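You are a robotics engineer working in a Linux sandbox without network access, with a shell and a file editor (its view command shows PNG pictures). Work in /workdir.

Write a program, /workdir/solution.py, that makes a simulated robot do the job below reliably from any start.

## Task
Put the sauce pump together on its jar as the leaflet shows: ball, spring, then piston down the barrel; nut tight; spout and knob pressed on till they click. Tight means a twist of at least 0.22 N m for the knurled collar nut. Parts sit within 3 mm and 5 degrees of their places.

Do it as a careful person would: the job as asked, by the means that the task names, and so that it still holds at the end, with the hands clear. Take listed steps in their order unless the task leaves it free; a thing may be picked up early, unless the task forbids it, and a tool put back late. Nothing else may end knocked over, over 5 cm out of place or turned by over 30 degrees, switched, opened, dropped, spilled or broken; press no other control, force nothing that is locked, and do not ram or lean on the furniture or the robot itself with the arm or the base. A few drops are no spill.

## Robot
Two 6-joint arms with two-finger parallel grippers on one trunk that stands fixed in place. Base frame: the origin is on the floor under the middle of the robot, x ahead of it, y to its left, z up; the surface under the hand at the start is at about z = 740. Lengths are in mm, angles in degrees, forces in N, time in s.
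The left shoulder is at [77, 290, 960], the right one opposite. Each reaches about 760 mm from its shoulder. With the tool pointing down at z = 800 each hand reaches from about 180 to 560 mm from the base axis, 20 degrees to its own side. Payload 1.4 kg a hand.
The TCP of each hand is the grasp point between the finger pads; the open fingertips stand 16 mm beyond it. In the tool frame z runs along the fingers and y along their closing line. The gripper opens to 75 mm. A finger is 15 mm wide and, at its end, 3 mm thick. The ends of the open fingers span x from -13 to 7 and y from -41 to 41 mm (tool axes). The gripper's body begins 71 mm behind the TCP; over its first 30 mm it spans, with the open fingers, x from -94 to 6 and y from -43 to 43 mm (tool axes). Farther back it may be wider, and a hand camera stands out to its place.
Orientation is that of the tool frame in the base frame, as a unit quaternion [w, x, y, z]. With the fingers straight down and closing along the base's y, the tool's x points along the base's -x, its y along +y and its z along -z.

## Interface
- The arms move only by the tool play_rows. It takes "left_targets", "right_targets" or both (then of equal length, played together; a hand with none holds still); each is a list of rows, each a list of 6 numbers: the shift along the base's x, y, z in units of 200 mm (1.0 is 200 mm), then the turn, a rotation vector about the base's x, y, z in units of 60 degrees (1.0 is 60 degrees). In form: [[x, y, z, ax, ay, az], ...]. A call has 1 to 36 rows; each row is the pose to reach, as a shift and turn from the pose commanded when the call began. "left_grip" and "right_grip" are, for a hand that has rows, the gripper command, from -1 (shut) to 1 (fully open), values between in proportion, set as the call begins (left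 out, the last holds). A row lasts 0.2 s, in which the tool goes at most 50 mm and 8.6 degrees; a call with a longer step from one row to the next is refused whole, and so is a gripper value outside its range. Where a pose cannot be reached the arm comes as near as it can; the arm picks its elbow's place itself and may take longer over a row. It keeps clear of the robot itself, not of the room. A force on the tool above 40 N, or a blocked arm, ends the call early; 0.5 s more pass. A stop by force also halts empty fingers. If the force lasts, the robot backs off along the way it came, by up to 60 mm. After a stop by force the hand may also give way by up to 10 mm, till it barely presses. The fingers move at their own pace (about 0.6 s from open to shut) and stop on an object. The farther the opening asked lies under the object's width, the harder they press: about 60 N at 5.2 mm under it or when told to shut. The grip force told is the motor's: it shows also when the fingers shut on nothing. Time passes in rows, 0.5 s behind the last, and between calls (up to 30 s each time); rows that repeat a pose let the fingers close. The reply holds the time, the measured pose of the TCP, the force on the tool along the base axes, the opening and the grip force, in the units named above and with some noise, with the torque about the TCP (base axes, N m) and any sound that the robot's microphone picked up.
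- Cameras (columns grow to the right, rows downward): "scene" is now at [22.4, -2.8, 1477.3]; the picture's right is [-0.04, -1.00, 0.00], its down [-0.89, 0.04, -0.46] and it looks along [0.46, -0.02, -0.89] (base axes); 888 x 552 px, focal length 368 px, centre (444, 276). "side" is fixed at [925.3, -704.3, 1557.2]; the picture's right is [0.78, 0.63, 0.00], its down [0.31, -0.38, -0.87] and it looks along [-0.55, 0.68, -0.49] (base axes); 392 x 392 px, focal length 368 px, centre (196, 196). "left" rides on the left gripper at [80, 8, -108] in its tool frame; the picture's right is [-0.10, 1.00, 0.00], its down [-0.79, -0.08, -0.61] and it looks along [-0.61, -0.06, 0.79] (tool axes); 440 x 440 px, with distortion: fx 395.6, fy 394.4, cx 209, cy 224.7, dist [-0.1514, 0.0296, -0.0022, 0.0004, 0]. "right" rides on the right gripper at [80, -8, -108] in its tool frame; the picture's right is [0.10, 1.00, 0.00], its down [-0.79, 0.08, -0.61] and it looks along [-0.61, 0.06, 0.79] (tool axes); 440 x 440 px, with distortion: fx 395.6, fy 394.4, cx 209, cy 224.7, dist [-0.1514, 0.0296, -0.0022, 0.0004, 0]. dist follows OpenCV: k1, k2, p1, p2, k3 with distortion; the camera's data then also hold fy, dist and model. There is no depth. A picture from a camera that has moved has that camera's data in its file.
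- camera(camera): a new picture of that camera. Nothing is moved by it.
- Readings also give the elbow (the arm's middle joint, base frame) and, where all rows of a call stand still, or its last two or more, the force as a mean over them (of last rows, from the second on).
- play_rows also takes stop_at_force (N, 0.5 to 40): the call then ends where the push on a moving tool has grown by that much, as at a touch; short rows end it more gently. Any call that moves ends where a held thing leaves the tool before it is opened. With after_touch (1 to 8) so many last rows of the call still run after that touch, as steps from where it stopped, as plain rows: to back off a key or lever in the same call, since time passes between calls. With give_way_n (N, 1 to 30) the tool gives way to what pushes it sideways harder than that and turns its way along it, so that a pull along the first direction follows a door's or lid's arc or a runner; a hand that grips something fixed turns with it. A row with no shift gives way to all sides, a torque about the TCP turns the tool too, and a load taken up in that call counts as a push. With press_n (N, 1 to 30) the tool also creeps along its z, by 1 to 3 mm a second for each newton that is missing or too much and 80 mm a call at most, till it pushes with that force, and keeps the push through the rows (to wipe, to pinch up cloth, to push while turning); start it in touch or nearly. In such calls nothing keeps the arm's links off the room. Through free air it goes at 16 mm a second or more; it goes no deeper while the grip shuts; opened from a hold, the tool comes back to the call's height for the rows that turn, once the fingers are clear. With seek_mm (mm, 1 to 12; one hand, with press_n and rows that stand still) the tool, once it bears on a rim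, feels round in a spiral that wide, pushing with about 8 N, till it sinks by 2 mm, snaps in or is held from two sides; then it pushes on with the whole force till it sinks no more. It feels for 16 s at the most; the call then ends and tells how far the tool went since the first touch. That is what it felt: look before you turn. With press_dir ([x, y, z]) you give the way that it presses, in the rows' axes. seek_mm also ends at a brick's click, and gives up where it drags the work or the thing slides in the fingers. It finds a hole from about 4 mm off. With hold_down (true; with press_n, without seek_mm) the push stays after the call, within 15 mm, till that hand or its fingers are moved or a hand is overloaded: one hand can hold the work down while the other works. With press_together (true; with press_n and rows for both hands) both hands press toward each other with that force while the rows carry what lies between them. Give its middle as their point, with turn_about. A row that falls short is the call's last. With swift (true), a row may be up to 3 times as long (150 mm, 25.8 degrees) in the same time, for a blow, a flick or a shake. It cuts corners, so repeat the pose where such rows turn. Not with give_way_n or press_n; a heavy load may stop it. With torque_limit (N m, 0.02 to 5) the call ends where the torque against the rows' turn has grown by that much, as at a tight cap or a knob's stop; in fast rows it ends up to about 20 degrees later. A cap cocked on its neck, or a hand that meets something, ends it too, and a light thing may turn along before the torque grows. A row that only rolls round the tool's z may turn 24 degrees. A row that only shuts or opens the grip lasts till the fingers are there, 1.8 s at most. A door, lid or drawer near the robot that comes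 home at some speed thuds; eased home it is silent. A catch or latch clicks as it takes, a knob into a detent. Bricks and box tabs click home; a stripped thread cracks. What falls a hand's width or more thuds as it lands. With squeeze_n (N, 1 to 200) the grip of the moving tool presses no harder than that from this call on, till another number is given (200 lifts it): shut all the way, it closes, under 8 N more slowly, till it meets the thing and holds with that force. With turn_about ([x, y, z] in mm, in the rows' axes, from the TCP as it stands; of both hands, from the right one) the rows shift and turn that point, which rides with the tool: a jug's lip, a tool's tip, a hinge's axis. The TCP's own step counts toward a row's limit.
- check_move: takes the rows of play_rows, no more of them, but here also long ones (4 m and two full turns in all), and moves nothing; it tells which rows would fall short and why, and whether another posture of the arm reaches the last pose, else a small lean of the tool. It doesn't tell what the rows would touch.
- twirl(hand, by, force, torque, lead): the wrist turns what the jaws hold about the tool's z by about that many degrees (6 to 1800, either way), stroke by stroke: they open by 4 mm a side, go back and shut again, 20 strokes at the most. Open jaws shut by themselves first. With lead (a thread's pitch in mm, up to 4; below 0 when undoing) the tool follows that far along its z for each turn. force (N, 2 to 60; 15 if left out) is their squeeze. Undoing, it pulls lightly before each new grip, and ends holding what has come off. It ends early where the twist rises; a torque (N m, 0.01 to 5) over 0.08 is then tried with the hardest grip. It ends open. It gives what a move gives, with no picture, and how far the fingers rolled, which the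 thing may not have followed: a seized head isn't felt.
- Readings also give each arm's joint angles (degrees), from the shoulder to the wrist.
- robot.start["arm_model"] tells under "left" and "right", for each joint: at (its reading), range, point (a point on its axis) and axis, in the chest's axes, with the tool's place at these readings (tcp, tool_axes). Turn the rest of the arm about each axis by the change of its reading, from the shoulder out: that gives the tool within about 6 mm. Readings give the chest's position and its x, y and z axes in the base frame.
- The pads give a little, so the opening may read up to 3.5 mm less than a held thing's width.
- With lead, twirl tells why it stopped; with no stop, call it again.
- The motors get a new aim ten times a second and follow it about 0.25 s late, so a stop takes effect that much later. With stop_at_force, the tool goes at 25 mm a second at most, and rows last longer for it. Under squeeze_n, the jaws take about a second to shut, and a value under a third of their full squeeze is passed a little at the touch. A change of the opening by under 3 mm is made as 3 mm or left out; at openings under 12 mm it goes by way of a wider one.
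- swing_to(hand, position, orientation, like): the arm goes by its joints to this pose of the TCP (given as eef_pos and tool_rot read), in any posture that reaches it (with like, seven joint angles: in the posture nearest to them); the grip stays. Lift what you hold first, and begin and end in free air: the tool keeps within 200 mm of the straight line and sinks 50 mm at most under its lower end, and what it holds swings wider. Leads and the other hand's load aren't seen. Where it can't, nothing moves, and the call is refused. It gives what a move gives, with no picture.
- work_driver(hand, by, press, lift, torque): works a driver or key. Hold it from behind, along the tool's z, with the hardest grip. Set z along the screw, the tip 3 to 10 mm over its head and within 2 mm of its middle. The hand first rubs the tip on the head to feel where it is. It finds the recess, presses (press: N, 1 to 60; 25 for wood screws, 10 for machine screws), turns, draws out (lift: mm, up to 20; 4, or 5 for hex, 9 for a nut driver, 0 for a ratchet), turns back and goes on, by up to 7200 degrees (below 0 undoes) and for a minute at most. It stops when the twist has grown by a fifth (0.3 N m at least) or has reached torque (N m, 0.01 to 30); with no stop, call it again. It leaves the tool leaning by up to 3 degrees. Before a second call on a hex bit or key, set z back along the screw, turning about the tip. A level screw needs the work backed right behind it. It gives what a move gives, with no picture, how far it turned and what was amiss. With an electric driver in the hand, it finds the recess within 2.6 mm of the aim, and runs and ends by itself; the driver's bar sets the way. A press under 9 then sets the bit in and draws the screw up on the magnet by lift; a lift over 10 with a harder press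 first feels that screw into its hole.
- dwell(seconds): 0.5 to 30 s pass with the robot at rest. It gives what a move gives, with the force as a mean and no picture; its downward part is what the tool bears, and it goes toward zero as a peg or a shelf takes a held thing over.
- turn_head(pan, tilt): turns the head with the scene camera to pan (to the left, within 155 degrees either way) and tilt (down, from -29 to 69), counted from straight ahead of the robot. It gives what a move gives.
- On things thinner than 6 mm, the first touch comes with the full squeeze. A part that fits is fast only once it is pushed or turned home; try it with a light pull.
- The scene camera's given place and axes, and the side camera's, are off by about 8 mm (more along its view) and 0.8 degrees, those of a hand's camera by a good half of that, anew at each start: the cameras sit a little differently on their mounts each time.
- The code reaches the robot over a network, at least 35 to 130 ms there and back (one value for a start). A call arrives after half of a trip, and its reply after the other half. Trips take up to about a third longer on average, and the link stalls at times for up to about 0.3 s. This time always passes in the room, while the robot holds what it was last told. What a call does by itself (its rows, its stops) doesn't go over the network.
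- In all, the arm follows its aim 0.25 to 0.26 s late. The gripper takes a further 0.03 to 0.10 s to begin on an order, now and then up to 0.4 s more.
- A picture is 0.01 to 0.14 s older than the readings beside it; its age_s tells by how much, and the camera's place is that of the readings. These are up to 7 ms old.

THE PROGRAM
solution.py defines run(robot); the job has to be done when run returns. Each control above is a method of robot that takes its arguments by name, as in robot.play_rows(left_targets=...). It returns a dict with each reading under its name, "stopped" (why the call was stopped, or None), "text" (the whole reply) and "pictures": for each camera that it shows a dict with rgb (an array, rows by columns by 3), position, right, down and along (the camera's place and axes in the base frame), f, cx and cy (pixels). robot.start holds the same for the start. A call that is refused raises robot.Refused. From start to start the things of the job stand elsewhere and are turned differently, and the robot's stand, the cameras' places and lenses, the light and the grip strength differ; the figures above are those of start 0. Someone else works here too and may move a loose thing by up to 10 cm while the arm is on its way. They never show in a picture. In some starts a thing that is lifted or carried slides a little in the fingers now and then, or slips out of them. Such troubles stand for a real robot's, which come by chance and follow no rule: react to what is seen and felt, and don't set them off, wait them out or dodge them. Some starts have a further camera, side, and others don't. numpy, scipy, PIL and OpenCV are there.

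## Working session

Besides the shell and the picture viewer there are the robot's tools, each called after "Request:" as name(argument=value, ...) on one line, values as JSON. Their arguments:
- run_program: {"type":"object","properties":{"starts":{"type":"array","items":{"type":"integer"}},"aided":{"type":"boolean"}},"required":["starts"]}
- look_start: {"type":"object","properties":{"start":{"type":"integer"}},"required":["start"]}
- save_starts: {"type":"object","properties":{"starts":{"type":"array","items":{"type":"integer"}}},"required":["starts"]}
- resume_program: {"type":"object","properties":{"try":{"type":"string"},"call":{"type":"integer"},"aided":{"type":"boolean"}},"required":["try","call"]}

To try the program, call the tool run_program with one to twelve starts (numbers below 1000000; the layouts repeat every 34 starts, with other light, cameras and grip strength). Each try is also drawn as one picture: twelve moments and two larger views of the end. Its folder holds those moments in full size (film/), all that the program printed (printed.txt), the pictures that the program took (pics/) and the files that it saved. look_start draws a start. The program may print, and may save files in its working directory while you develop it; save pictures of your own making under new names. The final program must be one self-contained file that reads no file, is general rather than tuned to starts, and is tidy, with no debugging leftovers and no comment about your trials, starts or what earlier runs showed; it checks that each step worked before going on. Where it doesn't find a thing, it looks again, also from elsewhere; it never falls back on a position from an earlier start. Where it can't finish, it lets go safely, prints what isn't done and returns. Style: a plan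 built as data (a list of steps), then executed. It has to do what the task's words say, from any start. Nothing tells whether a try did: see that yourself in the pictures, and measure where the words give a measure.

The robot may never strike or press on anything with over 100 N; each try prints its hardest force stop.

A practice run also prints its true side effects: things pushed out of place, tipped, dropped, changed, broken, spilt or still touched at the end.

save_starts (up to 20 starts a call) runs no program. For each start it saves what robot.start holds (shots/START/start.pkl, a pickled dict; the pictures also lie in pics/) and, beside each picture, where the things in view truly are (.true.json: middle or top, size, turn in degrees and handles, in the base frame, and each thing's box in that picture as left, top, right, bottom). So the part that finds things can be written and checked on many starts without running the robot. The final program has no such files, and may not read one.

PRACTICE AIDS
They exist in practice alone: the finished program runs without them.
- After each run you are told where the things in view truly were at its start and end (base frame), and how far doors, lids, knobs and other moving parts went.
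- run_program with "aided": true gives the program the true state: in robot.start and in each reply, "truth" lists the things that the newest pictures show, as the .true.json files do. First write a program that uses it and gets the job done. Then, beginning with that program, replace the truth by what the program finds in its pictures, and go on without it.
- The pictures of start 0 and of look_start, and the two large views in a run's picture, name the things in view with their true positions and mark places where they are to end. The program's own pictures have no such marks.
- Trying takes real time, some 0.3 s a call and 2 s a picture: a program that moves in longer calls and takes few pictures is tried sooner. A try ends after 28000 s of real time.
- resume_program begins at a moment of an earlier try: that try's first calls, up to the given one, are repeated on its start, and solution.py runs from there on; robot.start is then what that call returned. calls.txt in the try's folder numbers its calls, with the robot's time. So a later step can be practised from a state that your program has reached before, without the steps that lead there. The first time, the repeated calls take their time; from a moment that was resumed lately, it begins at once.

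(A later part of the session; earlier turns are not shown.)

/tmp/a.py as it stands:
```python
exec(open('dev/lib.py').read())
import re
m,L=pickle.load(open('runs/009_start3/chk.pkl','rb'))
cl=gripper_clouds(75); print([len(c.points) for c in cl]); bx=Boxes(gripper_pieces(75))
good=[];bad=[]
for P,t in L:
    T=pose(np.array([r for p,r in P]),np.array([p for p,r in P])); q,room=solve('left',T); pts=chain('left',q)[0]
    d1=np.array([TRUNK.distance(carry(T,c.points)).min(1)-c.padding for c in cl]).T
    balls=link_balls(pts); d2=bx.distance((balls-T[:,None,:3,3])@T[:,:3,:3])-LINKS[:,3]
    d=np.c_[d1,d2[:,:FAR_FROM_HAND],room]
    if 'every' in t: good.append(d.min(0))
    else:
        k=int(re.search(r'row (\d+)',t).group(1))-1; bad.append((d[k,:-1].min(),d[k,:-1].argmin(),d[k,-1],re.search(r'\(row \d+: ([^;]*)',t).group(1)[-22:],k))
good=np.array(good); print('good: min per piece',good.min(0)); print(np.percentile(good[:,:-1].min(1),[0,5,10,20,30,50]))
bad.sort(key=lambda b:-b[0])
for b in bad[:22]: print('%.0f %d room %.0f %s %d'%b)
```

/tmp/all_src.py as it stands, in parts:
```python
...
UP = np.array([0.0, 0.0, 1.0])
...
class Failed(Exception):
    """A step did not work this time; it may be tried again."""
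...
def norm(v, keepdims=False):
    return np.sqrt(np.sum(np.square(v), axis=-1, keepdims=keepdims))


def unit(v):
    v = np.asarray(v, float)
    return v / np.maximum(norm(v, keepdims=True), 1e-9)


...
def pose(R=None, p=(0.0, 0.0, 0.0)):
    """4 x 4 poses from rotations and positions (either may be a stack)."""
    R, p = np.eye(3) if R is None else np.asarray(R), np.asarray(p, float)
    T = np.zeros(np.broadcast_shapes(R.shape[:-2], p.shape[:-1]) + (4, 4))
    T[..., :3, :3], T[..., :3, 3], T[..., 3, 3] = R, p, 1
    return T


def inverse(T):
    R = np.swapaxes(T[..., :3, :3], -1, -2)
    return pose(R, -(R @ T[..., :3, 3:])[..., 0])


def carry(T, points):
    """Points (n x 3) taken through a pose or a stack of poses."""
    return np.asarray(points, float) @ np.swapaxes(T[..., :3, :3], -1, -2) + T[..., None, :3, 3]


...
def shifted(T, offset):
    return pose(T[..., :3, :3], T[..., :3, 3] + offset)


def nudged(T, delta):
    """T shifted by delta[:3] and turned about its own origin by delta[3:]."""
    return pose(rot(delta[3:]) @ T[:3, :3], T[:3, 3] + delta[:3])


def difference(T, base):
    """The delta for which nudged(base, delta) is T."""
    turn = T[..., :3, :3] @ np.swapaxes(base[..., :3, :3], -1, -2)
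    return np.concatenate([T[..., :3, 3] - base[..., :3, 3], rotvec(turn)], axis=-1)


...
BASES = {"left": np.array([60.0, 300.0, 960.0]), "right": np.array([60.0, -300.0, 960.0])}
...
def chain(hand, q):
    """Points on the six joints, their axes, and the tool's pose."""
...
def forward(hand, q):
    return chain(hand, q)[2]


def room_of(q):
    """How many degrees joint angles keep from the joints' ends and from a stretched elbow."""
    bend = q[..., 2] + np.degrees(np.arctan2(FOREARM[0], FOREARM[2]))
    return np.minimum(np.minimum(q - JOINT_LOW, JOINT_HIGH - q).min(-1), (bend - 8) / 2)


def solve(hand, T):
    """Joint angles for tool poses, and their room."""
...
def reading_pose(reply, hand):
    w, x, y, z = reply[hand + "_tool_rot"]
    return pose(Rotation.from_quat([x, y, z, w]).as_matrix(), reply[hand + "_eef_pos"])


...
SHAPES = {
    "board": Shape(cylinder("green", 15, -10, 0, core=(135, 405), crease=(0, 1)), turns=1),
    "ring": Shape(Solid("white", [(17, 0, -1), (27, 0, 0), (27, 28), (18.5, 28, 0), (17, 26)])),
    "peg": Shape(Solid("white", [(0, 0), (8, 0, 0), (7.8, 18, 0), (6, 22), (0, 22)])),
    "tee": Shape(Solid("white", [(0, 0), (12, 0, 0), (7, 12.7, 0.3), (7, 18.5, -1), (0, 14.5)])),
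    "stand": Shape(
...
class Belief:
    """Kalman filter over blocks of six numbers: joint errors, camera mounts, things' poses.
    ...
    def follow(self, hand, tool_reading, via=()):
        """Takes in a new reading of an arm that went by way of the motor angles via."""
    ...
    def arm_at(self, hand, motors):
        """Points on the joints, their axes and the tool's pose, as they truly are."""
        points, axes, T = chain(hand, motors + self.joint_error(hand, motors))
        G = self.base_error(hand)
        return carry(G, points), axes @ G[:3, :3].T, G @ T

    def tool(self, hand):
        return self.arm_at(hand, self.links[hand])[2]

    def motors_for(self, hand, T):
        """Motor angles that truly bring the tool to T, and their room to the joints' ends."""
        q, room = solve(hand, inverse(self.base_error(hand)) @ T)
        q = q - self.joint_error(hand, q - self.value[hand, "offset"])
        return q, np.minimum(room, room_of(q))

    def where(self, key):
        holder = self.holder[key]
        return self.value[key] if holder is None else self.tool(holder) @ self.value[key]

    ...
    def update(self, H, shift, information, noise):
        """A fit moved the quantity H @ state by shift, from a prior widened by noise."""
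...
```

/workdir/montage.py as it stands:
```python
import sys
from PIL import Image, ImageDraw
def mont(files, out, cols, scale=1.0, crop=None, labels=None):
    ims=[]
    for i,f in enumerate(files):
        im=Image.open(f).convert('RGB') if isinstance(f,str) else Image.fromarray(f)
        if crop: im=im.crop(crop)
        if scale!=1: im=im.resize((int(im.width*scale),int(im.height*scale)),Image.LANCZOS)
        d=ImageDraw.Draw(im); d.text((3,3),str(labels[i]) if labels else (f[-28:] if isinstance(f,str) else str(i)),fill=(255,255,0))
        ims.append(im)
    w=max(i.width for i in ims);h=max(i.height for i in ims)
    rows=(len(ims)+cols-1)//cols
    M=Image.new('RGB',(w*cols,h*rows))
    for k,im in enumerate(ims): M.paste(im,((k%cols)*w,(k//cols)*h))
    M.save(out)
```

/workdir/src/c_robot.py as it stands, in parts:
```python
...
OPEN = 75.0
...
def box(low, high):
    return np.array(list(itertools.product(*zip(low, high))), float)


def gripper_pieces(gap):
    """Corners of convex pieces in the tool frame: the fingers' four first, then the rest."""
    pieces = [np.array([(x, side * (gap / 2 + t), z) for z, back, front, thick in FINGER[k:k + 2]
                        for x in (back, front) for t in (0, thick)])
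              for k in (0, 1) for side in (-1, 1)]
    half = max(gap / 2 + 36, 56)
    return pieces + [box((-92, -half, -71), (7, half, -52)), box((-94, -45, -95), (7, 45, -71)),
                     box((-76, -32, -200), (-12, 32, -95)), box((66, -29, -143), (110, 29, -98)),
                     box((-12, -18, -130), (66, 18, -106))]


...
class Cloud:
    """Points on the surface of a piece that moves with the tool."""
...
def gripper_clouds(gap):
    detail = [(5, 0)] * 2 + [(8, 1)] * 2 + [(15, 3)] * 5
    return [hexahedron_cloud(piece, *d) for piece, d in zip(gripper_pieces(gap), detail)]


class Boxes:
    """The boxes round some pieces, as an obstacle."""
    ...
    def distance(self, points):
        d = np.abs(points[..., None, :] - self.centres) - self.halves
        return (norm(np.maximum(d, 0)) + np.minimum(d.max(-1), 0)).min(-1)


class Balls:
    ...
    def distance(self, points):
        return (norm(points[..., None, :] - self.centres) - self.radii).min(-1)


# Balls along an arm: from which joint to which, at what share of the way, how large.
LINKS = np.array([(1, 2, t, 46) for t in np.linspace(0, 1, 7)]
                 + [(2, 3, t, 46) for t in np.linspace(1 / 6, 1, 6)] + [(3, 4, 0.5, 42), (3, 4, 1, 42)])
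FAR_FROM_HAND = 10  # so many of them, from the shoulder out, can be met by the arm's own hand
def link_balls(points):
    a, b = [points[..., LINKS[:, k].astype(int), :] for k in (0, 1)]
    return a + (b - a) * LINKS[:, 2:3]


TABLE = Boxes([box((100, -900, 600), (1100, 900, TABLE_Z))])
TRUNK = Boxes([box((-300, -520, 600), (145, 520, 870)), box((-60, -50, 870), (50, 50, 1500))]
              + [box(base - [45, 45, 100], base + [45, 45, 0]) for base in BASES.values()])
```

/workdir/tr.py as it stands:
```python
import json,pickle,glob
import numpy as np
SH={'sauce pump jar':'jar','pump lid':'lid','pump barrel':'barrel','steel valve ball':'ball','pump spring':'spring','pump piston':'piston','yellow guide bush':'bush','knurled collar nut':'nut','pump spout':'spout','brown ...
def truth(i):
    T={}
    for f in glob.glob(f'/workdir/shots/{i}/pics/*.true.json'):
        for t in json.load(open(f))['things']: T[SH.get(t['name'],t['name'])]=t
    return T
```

```bash
cd /workdir && python3 - <<'E'
s=open('src/c_robot.py').read()
s=s.replace("box((66, -29, -143), (110, 29, -98))","box((69, -27, -140), (107, 27, -101))")
s=s.replace("""TRUNK = Boxes([box((-300, -520, 600), (145, 520, 870)), box((-60, -50, 870), (50, 50, 1500))]
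              + [box(base - [45, 45, 100], base + [45, 45, 0]) for base in BASES.values()])""",
"""TRUNK = Boxes([box((-300, -520, 600), (156, 520, 868)), box((-300, -520, 600), (146, 520, 874)),
               box((-60, -50, 870), (50, 50, 1500))]
              + [box(base - [36, 36, 100], base + [36, 36, 0]) for base in BASES.values()])""")
s=s.replace("LINKS = np.array([(1, 2, t, 46) for t in np.linspace(0, 1, 7)]\n                 + [(2, 3, t, 46)","LINKS = np.array([(1, 2, t, 42) for t in np.linspace(0, 1, 7)]\n                 + [(2, 3, t, 46)")
open('src/c_robot.py','w').write(s)
E
python3 /tmp/a.py | head -12
cat > src/f_rig.py <<'E'
# ---------------------------------------------------------------- moving the arms

ROW_UNITS = np.array([200.0] * 3 + [60.0] * 3)
# Shaking the joints by this much, ever less, frees them from their friction.
SHAKE = 0.85 * np.array([1, 1, -1, 1, 1, 1])
OTHER = {"left": "right", "right": "left"}


def paced(hand, path, speed):
    """Rows along a path of motor angles, at most speed mm each, gentle at both ends."""
    dense = np.vstack([np.linspace(a, b, 16, endpoint=False) for a, b in zip(path, path[1:])] + [path[-1]])
    T = forward(hand, dense)
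    steps = difference(T[1:], T[:-1])
    cost = np.max([norm(steps[:, :3]), 5.8 * norm(steps[:, 3:]), 4.0 * np.abs(np.diff(dense, axis=0)).max(1)], 0)
    run = np.r_[0, np.cumsum(cost + 1e-6)]
    count = int(run[-1] / speed + 2.5) if run[-1] > speed / 2 else 1
    pace = np.minimum(np.minimum(np.arange(count) + 1, count - np.arange(count)), 3)
    marks = np.cumsum(pace) / pace.sum() * run[-1]
    return np.stack([np.interp(marks, run, column) for column in dense.T], -1)


class Rig:
    """The robot's controls, with the poses last commanded and the estimate kept up to date."""

    def __init__(self, robot):
        self.robot, self.reply = robot, dict(robot.start)
        self.belief = Belief(robot.start)
        self.aim = {hand: reading_pose(robot.start, hand) for hand in BASES}

    def gap(self, hand):
        return float(self.reply[hand + "_finger_gap"])

    def force(self, hand):
        return np.array(self.reply[hand + "_ft_force"], float)

    def commanded(self, hand):
        return solve(hand, self.aim[hand])[0]

    def take(self, reply):
        self.reply.update(reply)
        for hand in BASES:
            self.belief.follow(hand, reading_pose(reply, hand))

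    def rest_here(self, hand):
        self.aim[hand] = reading_pose(self.reply, hand)

    def rows(self, hand, motors):
        return {hand + "_targets": (difference(forward(hand, motors), self.aim[hand]) / ROW_UNITS).tolist()}

    def allows(self, hand, motors):
        """Whether the robot's own check passes these rows."""
        for part in np.array_split(np.asarray(motors), len(motors) // 36 + 1):
            if "fall short" in self.robot.check_move(**self.rows(hand, part))["text"]:
                return False
        return True

    def play(self, hand, motors, grip=None, **options):
        """Plays rows of motor angles. Returns why they ended early, or None."""
        if grip is not None:
            options[hand + "_grip"] = float(np.clip(2 * grip / OPEN - 1, -1, 1))
        for first in range(0, len(motors), 20):
            part = np.asarray(motors[first:first + 20])
            reply = self.robot.play_rows(**self.rows(hand, part), **options)
            self.take(reply)
            stop = reply["stopped"] or ("out of reach" if "out of reach" in reply["text"] else None)
            if stop:
                self.rest_here(hand)
                return stop
            self.aim[hand] = forward(hand, part[-1])
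        return None

    def go(self, hand, path, speed=42, hold=1, **options):
        """Follows a path of motor angles, and fails if it is stopped."""
        rows = paced(hand, [self.commanded(hand), *path], speed)
        stop = self.play(hand, [*rows] + [rows[-1]] * hold, **options)
        if stop:
            raise Failed(f"the {hand} arm was stopped: {stop}")

    def line(self, hand, T, start=None):
        """Motor angles along the straight way to the tool pose T."""
        start = self.belief.arm_at(hand, self.commanded(hand))[2] if start is None else start
        delta = difference(T, start)
        shares = np.linspace(0, 1, int(norm(delta[:3]) / 12) + 2)[1:]
        motors, room = self.belief.motors_for(hand, np.array([nudged(start, t * delta) for t in shares]))
        if room.min() < -1:
            raise Failed(f"the {hand} arm does not reach")
        return motors

    def shake(self, hand, motors, count=9):
        sizes = np.linspace(1, 0, count) * (-1) ** np.arange(count)
        return [motors + size * SHAKE for size in [*sizes, 0]]

    def settle(self, hand, T, within=0.6):
        """Brings the tool, in free air, exactly to T."""
        for _ in range(4):
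            rows = paced(hand, [self.commanded(hand), *self.line(hand, T)], 25)
            stop = self.play(hand, [*rows[:-1], *self.shake(hand, rows[-1])])
            if stop:
                raise Failed(f"the {hand} arm was stopped: {stop}")
            self.belief.links[hand] = self.belief.motors[hand]
            miss = difference(self.belief.tool(hand), T)
            if norm(miss[:3]) < 6:
                self.rest_here(hand)
            if norm(miss[:3]) < within and norm(miss[3:]) < 0.6:
                return

    def set_gap(self, hand, gap, squeeze=None):
        options = {} if squeeze is None else {"squeeze_n": squeeze}
        self.play(hand, [self.commanded(hand)], grip=gap, **options)


E
cat > src/g_space.py <<'E'
# ---------------------------------------------------------------- free space

ROOMY = 25.0  # clearances are not measured beyond this


def cloud_clearance(clouds, T, obstacles):
    """For each tool pose, the least distance of the clouds from the obstacles."""
    best = np.full(len(T), ROOMY)
    centres, radii = np.array([c.centre for c in clouds]), np.array([c.radius for c in clouds])
    for shape, X, extra in obstacles:
        relative = inverse(X) @ T
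        bounds = shape.distance(carry(relative, centres)) - radii - extra
        for cloud, bound in zip(clouds, bounds.T):
            some = np.flatnonzero((bound < best) & (best > -3))
            if len(some):
                d = shape.distance(carry(relative[some], cloud.points)).min(1) - cloud.padding - extra
                best[some] = np.minimum(best[some], d)
    return best


class Space:
    """Tells where an arm can be, and finds its ways."""

    def __init__(self, rig):
        self.rig, self.belief = rig, rig.belief
        self.random = np.random.RandomState(1)

    def things(self):
        return [name for name in SHAPES if name in self.belief.value]

    def obstacles(self, hand=None, without=()):
        """The room as (shape, pose, extra distance to keep), less what the hand holds."""
        found = [(TABLE, pose(), 0.0)]
        for name in self.things():
            if name not in without and (hand is None or self.belief.holder[name] != hand):
                found.append((SHAPES[name], self.belief.where(name), 12.0 * (name == "leaflet")))
        return found

    def arm_obstacles(self, hand, motors=None):
        points, _, T = self.belief.arm_at(hand, self.belief.links[hand] if motors is None else motors)
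        return [(Boxes(gripper_pieces(self.rig.gap(hand))), T, 12.0),
                (Balls(link_balls(points), LINKS[:, 3]), pose(), 12.0)]

    def load(self, hand):
        return [Cloud(carry(self.belief.value[name], SHAPES[name].points))
                for name in self.things() if self.belief.holder[name] == hand]

    def clearance(self, hand, motors, clouds, obstacles):
        """For motor angles, the least distance of the arm and its clouds from anything."""
        points, _, T = self.belief.arm_at(hand, motors)
        best = cloud_clearance(clouds, T, obstacles)
        balls = link_balls(points)[:, 6:]
        for shape, X, extra in obstacles:
            best = np.minimum(best, (shape.distance(carry(inverse(X), balls)) - LINKS[6:, 3]).min(1) - extra)
        # The robot judges its distance from itself by its readings.
        points, _, T = chain(hand, motors)
        own = Boxes(gripper_pieces(OPEN)[4:]).distance(carry(inverse(T), link_balls(points)))
        own = np.minimum((own - LINKS[:, 3])[:, :FAR_FROM_HAND].min(1),
                         cloud_clearance(clouds, T, [(TRUNK, pose(), 0.0)]))
        return np.where(own < 1, np.minimum(best, own - 1), np.minimum(best, own + 12))

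    def route(self, hand, goal, margin=14.0):
        """A path of motor angles to the goal that keeps clear of everything, or None."""
        start = self.rig.commanded(hand)
        clouds = gripper_clouds(self.rig.gap(hand)) + self.load(hand)
        obstacles = self.obstacles(hand) + self.arm_obstacles(OTHER[hand])
        ends = np.array([start, goal])
        at_ends = self.clearance(hand, ends, clouds, obstacles)
        places = self.belief.arm_at(hand, ends)[2]

        def free(a, b):
            count = int(max(np.abs(b - a) @ [0.8, 0.8, 0.6, 0.4, 0.4, 0.2], 3))
            motors = np.linspace(a, b, count)[1:]
            for some in (motors[::5], motors):
                away = norm(forward(hand, some)[:, None, :3, 3] - forward(hand, ends)[:, :3, 3])
                need = np.minimum(margin, np.min(at_ends - 1.5 + 0.15 * away, 1))
                if (self.clearance(hand, some, clouds, obstacles) < need).any():
                    return False
            return True

        def way_out(motors, T):
            """The end itself, then poses above and behind it that are reached freely."""
            yield motors
            back = -T[:3, 2]
            for offset in (50 * UP, 50 * back, 110 * UP, 110 * unit(back + UP), 170 * unit(back + UP)):
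                q, room = self.belief.motors_for(hand, shifted(T, offset))
                if room > 1 and free(motors, q):
                    yield q

        if free(start, goal):
            return [goal]
        outs, ins = list(way_out(start, places[0])), list(way_out(goal, places[1]))
        pairs = sorted(itertools.product(range(len(outs)), range(len(ins))), key=sum)
        for i, j in pairs[1:]:
            if free(outs[i], ins[j]):
                return [outs[i], ins[j], goal]
        for tries in range(160):
            a, b = outs[self.random.randint(len(outs))], ins[self.random.randint(len(ins))]
            lift = self.random.uniform(0, 1) * np.array([0, -25, -10, 10, 0, 0])
            wander = self.random.randn(6) * np.array([15, 10, 15, 15, 5, 25]) * min(1.5, 0.3 + tries / 50)
            via = [c + lift + wander for c in ((a + 0.2 * (b - a), b + 0.2 * (a - b)) if tries % 2 else [(a + b) / 2])]
            if room_of(np.array(via)).min() > 2 and all(map(free, [a, *via], [*via, b])):
                return [a, *via, b, goal]
        return None

    def travel(self, hand, goal, **options):
        """Moves an arm to the motor angles by a free way."""
        for margin in (14.0, 22.0, 6.0):
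            path = self.route(hand, goal, margin)
            if path and self.rig.allows(hand, paced(hand, [self.rig.commanded(hand), *path], 42)):
                for leg in path:
                    if np.abs(leg - self.rig.commanded(hand)).max() > 0.05:
                        self.rig.go(hand, [leg], hold=int(leg is goal), **options)
                return
        raise Failed(f"no free way for the {hand} arm")


E
cat > dev/scenedet.py <<'E'
exec(open('dev/lib.py').read())
ims=[]
for s in (5,9,13,18,22,32):
    st=pickle.load(open(f'shots/{s}/start.pkl','rb')); ims.append(st['pictures']['scene']['rgb'][100:430,130:760])
mont(ims,'v/a.png',2,1.5,labels=(5,9,13,18,22,32))
E
python3 dev/scenedet.py
```

```text
[174, 174, 224, 224, 210, 156, 212, 68, 74]
good: min per piece [ -4.43   0.44   0.59  -6.68  -9.01   4.1    5.21 -34.83 -14.56  -4.96  -1.39  -8.61   6.87  31.05  67.48  67.13  35.78  24.72  31.07   1.15]
[-34.83  -6.47  -1.6    7.18  18.16  38.58]
7 0 room 38  meet the robot's body 26
4 1 room 37  meet the robot's body 27
3 1 room 39  meet the robot's body 26
2 2 room 26  meet the robot's body 29
1 1 room 30  meet the robot's body 27
-1 4 room 51  meet the robot's body 28
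-1 9 room 18  meet the robot's body 25
-2 2 room 45  meet the robot's body 28
-2 2 room 43  meet the robot's body 25
```

View /workdir/v/a.png

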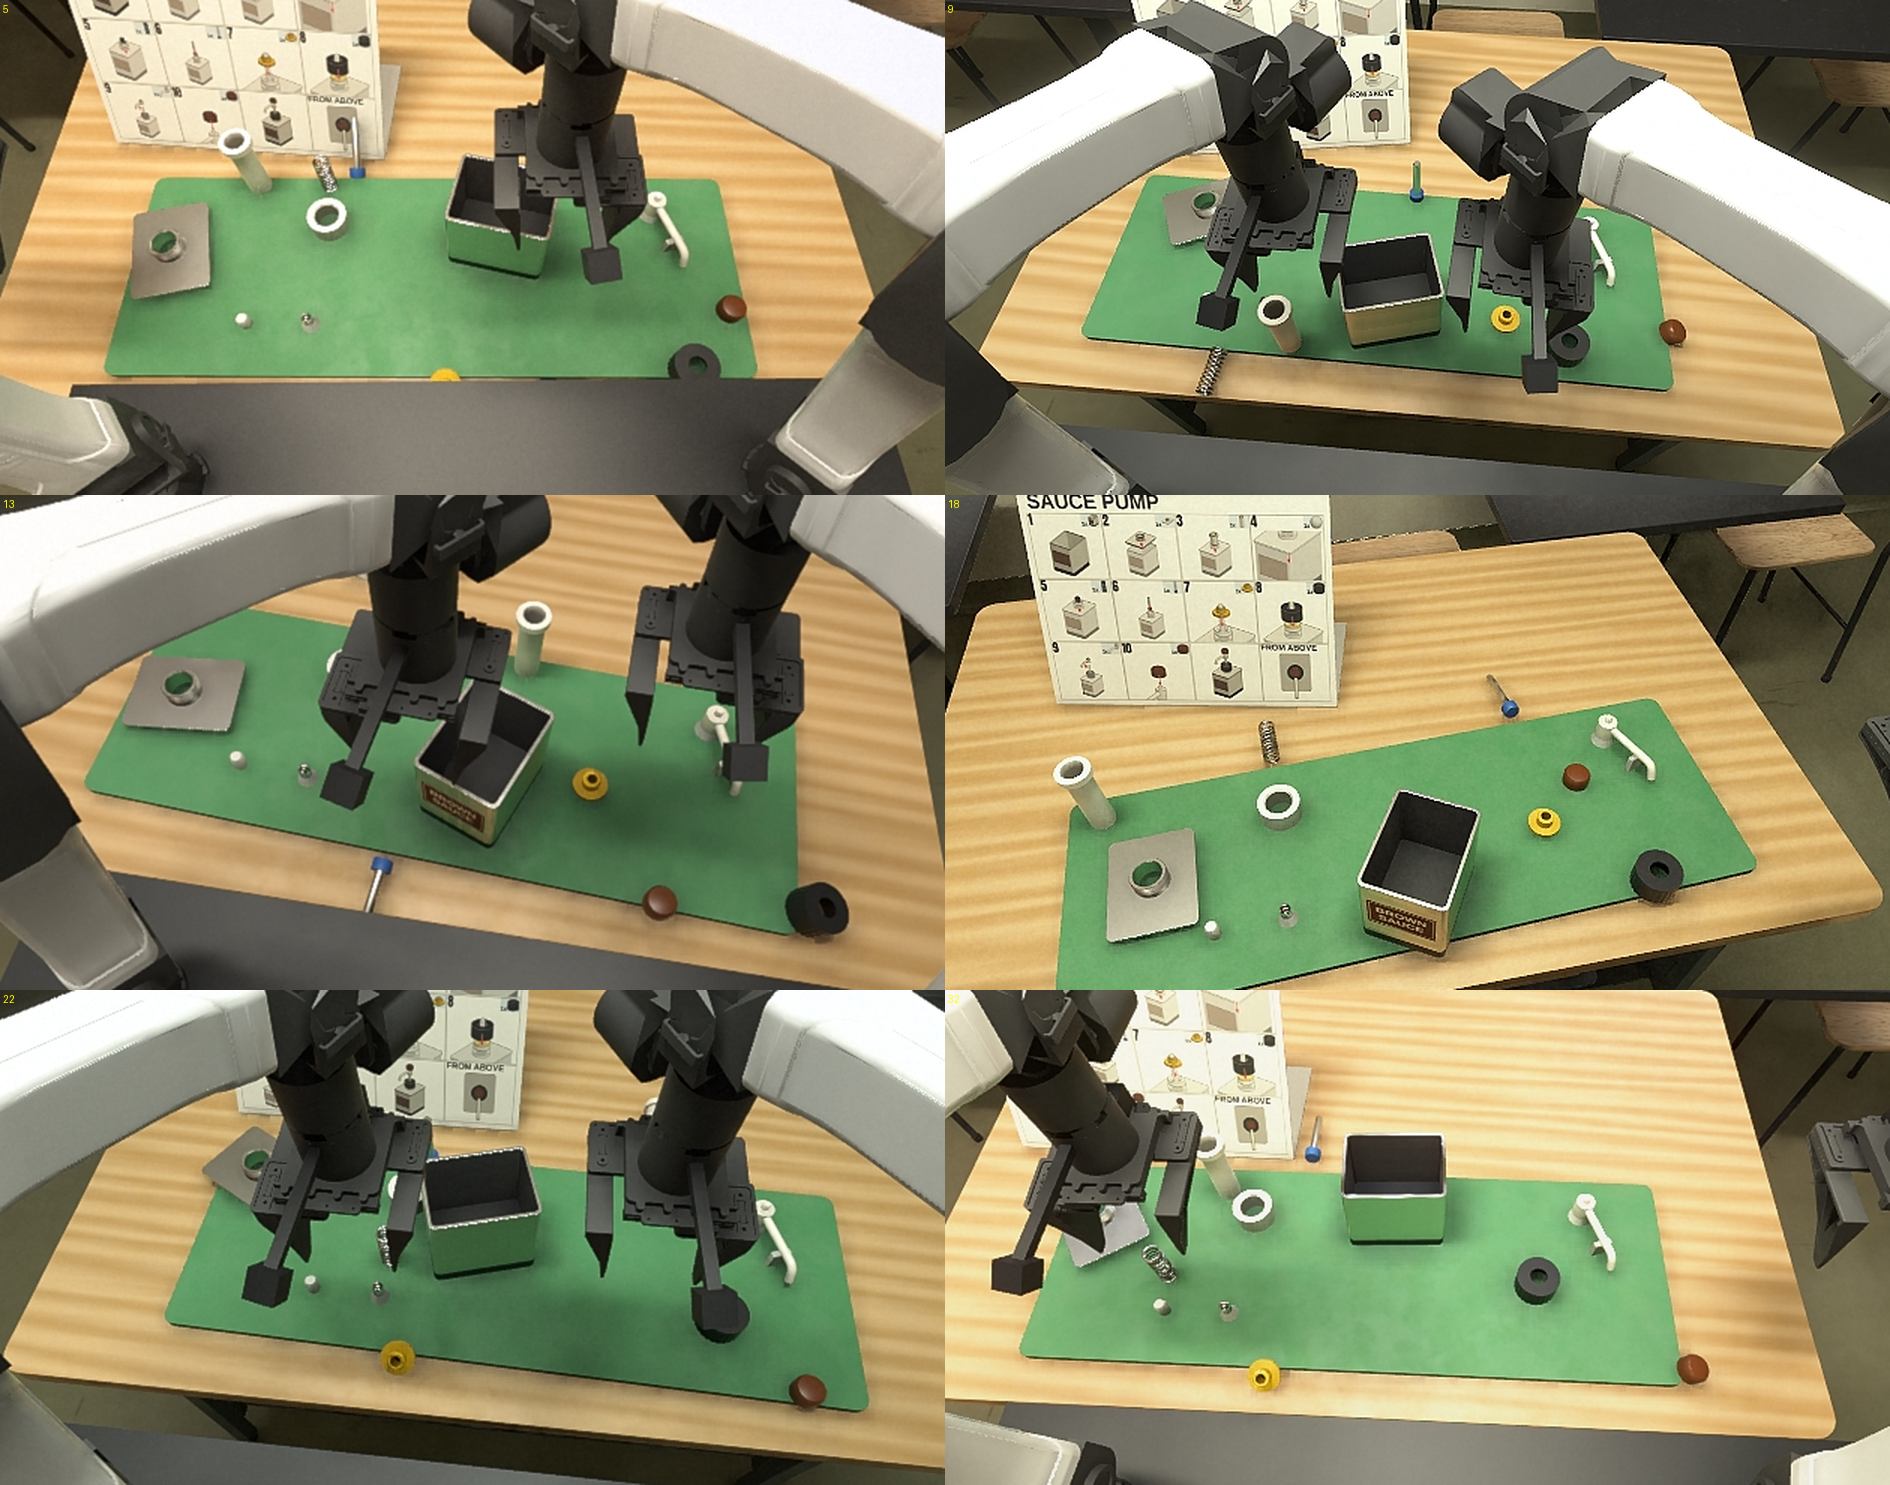

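```bash
cd /workdir; wc -l src/*.py; cat build.sh
```

```text
  209 src/a_math.py
  200 src/b_shapes.py
   56 src/c_parts.py
  112 src/c_robot.py
  317 src/d_vision.py
  164 src/e_belief.py
  111 src/f_rig.py
  117 src/g_space.py
 1286 total
#!/bin/bash
# usage: build.sh [extra dev files]
cd /workdir; cat src/*.py "$@" > solution.py
```

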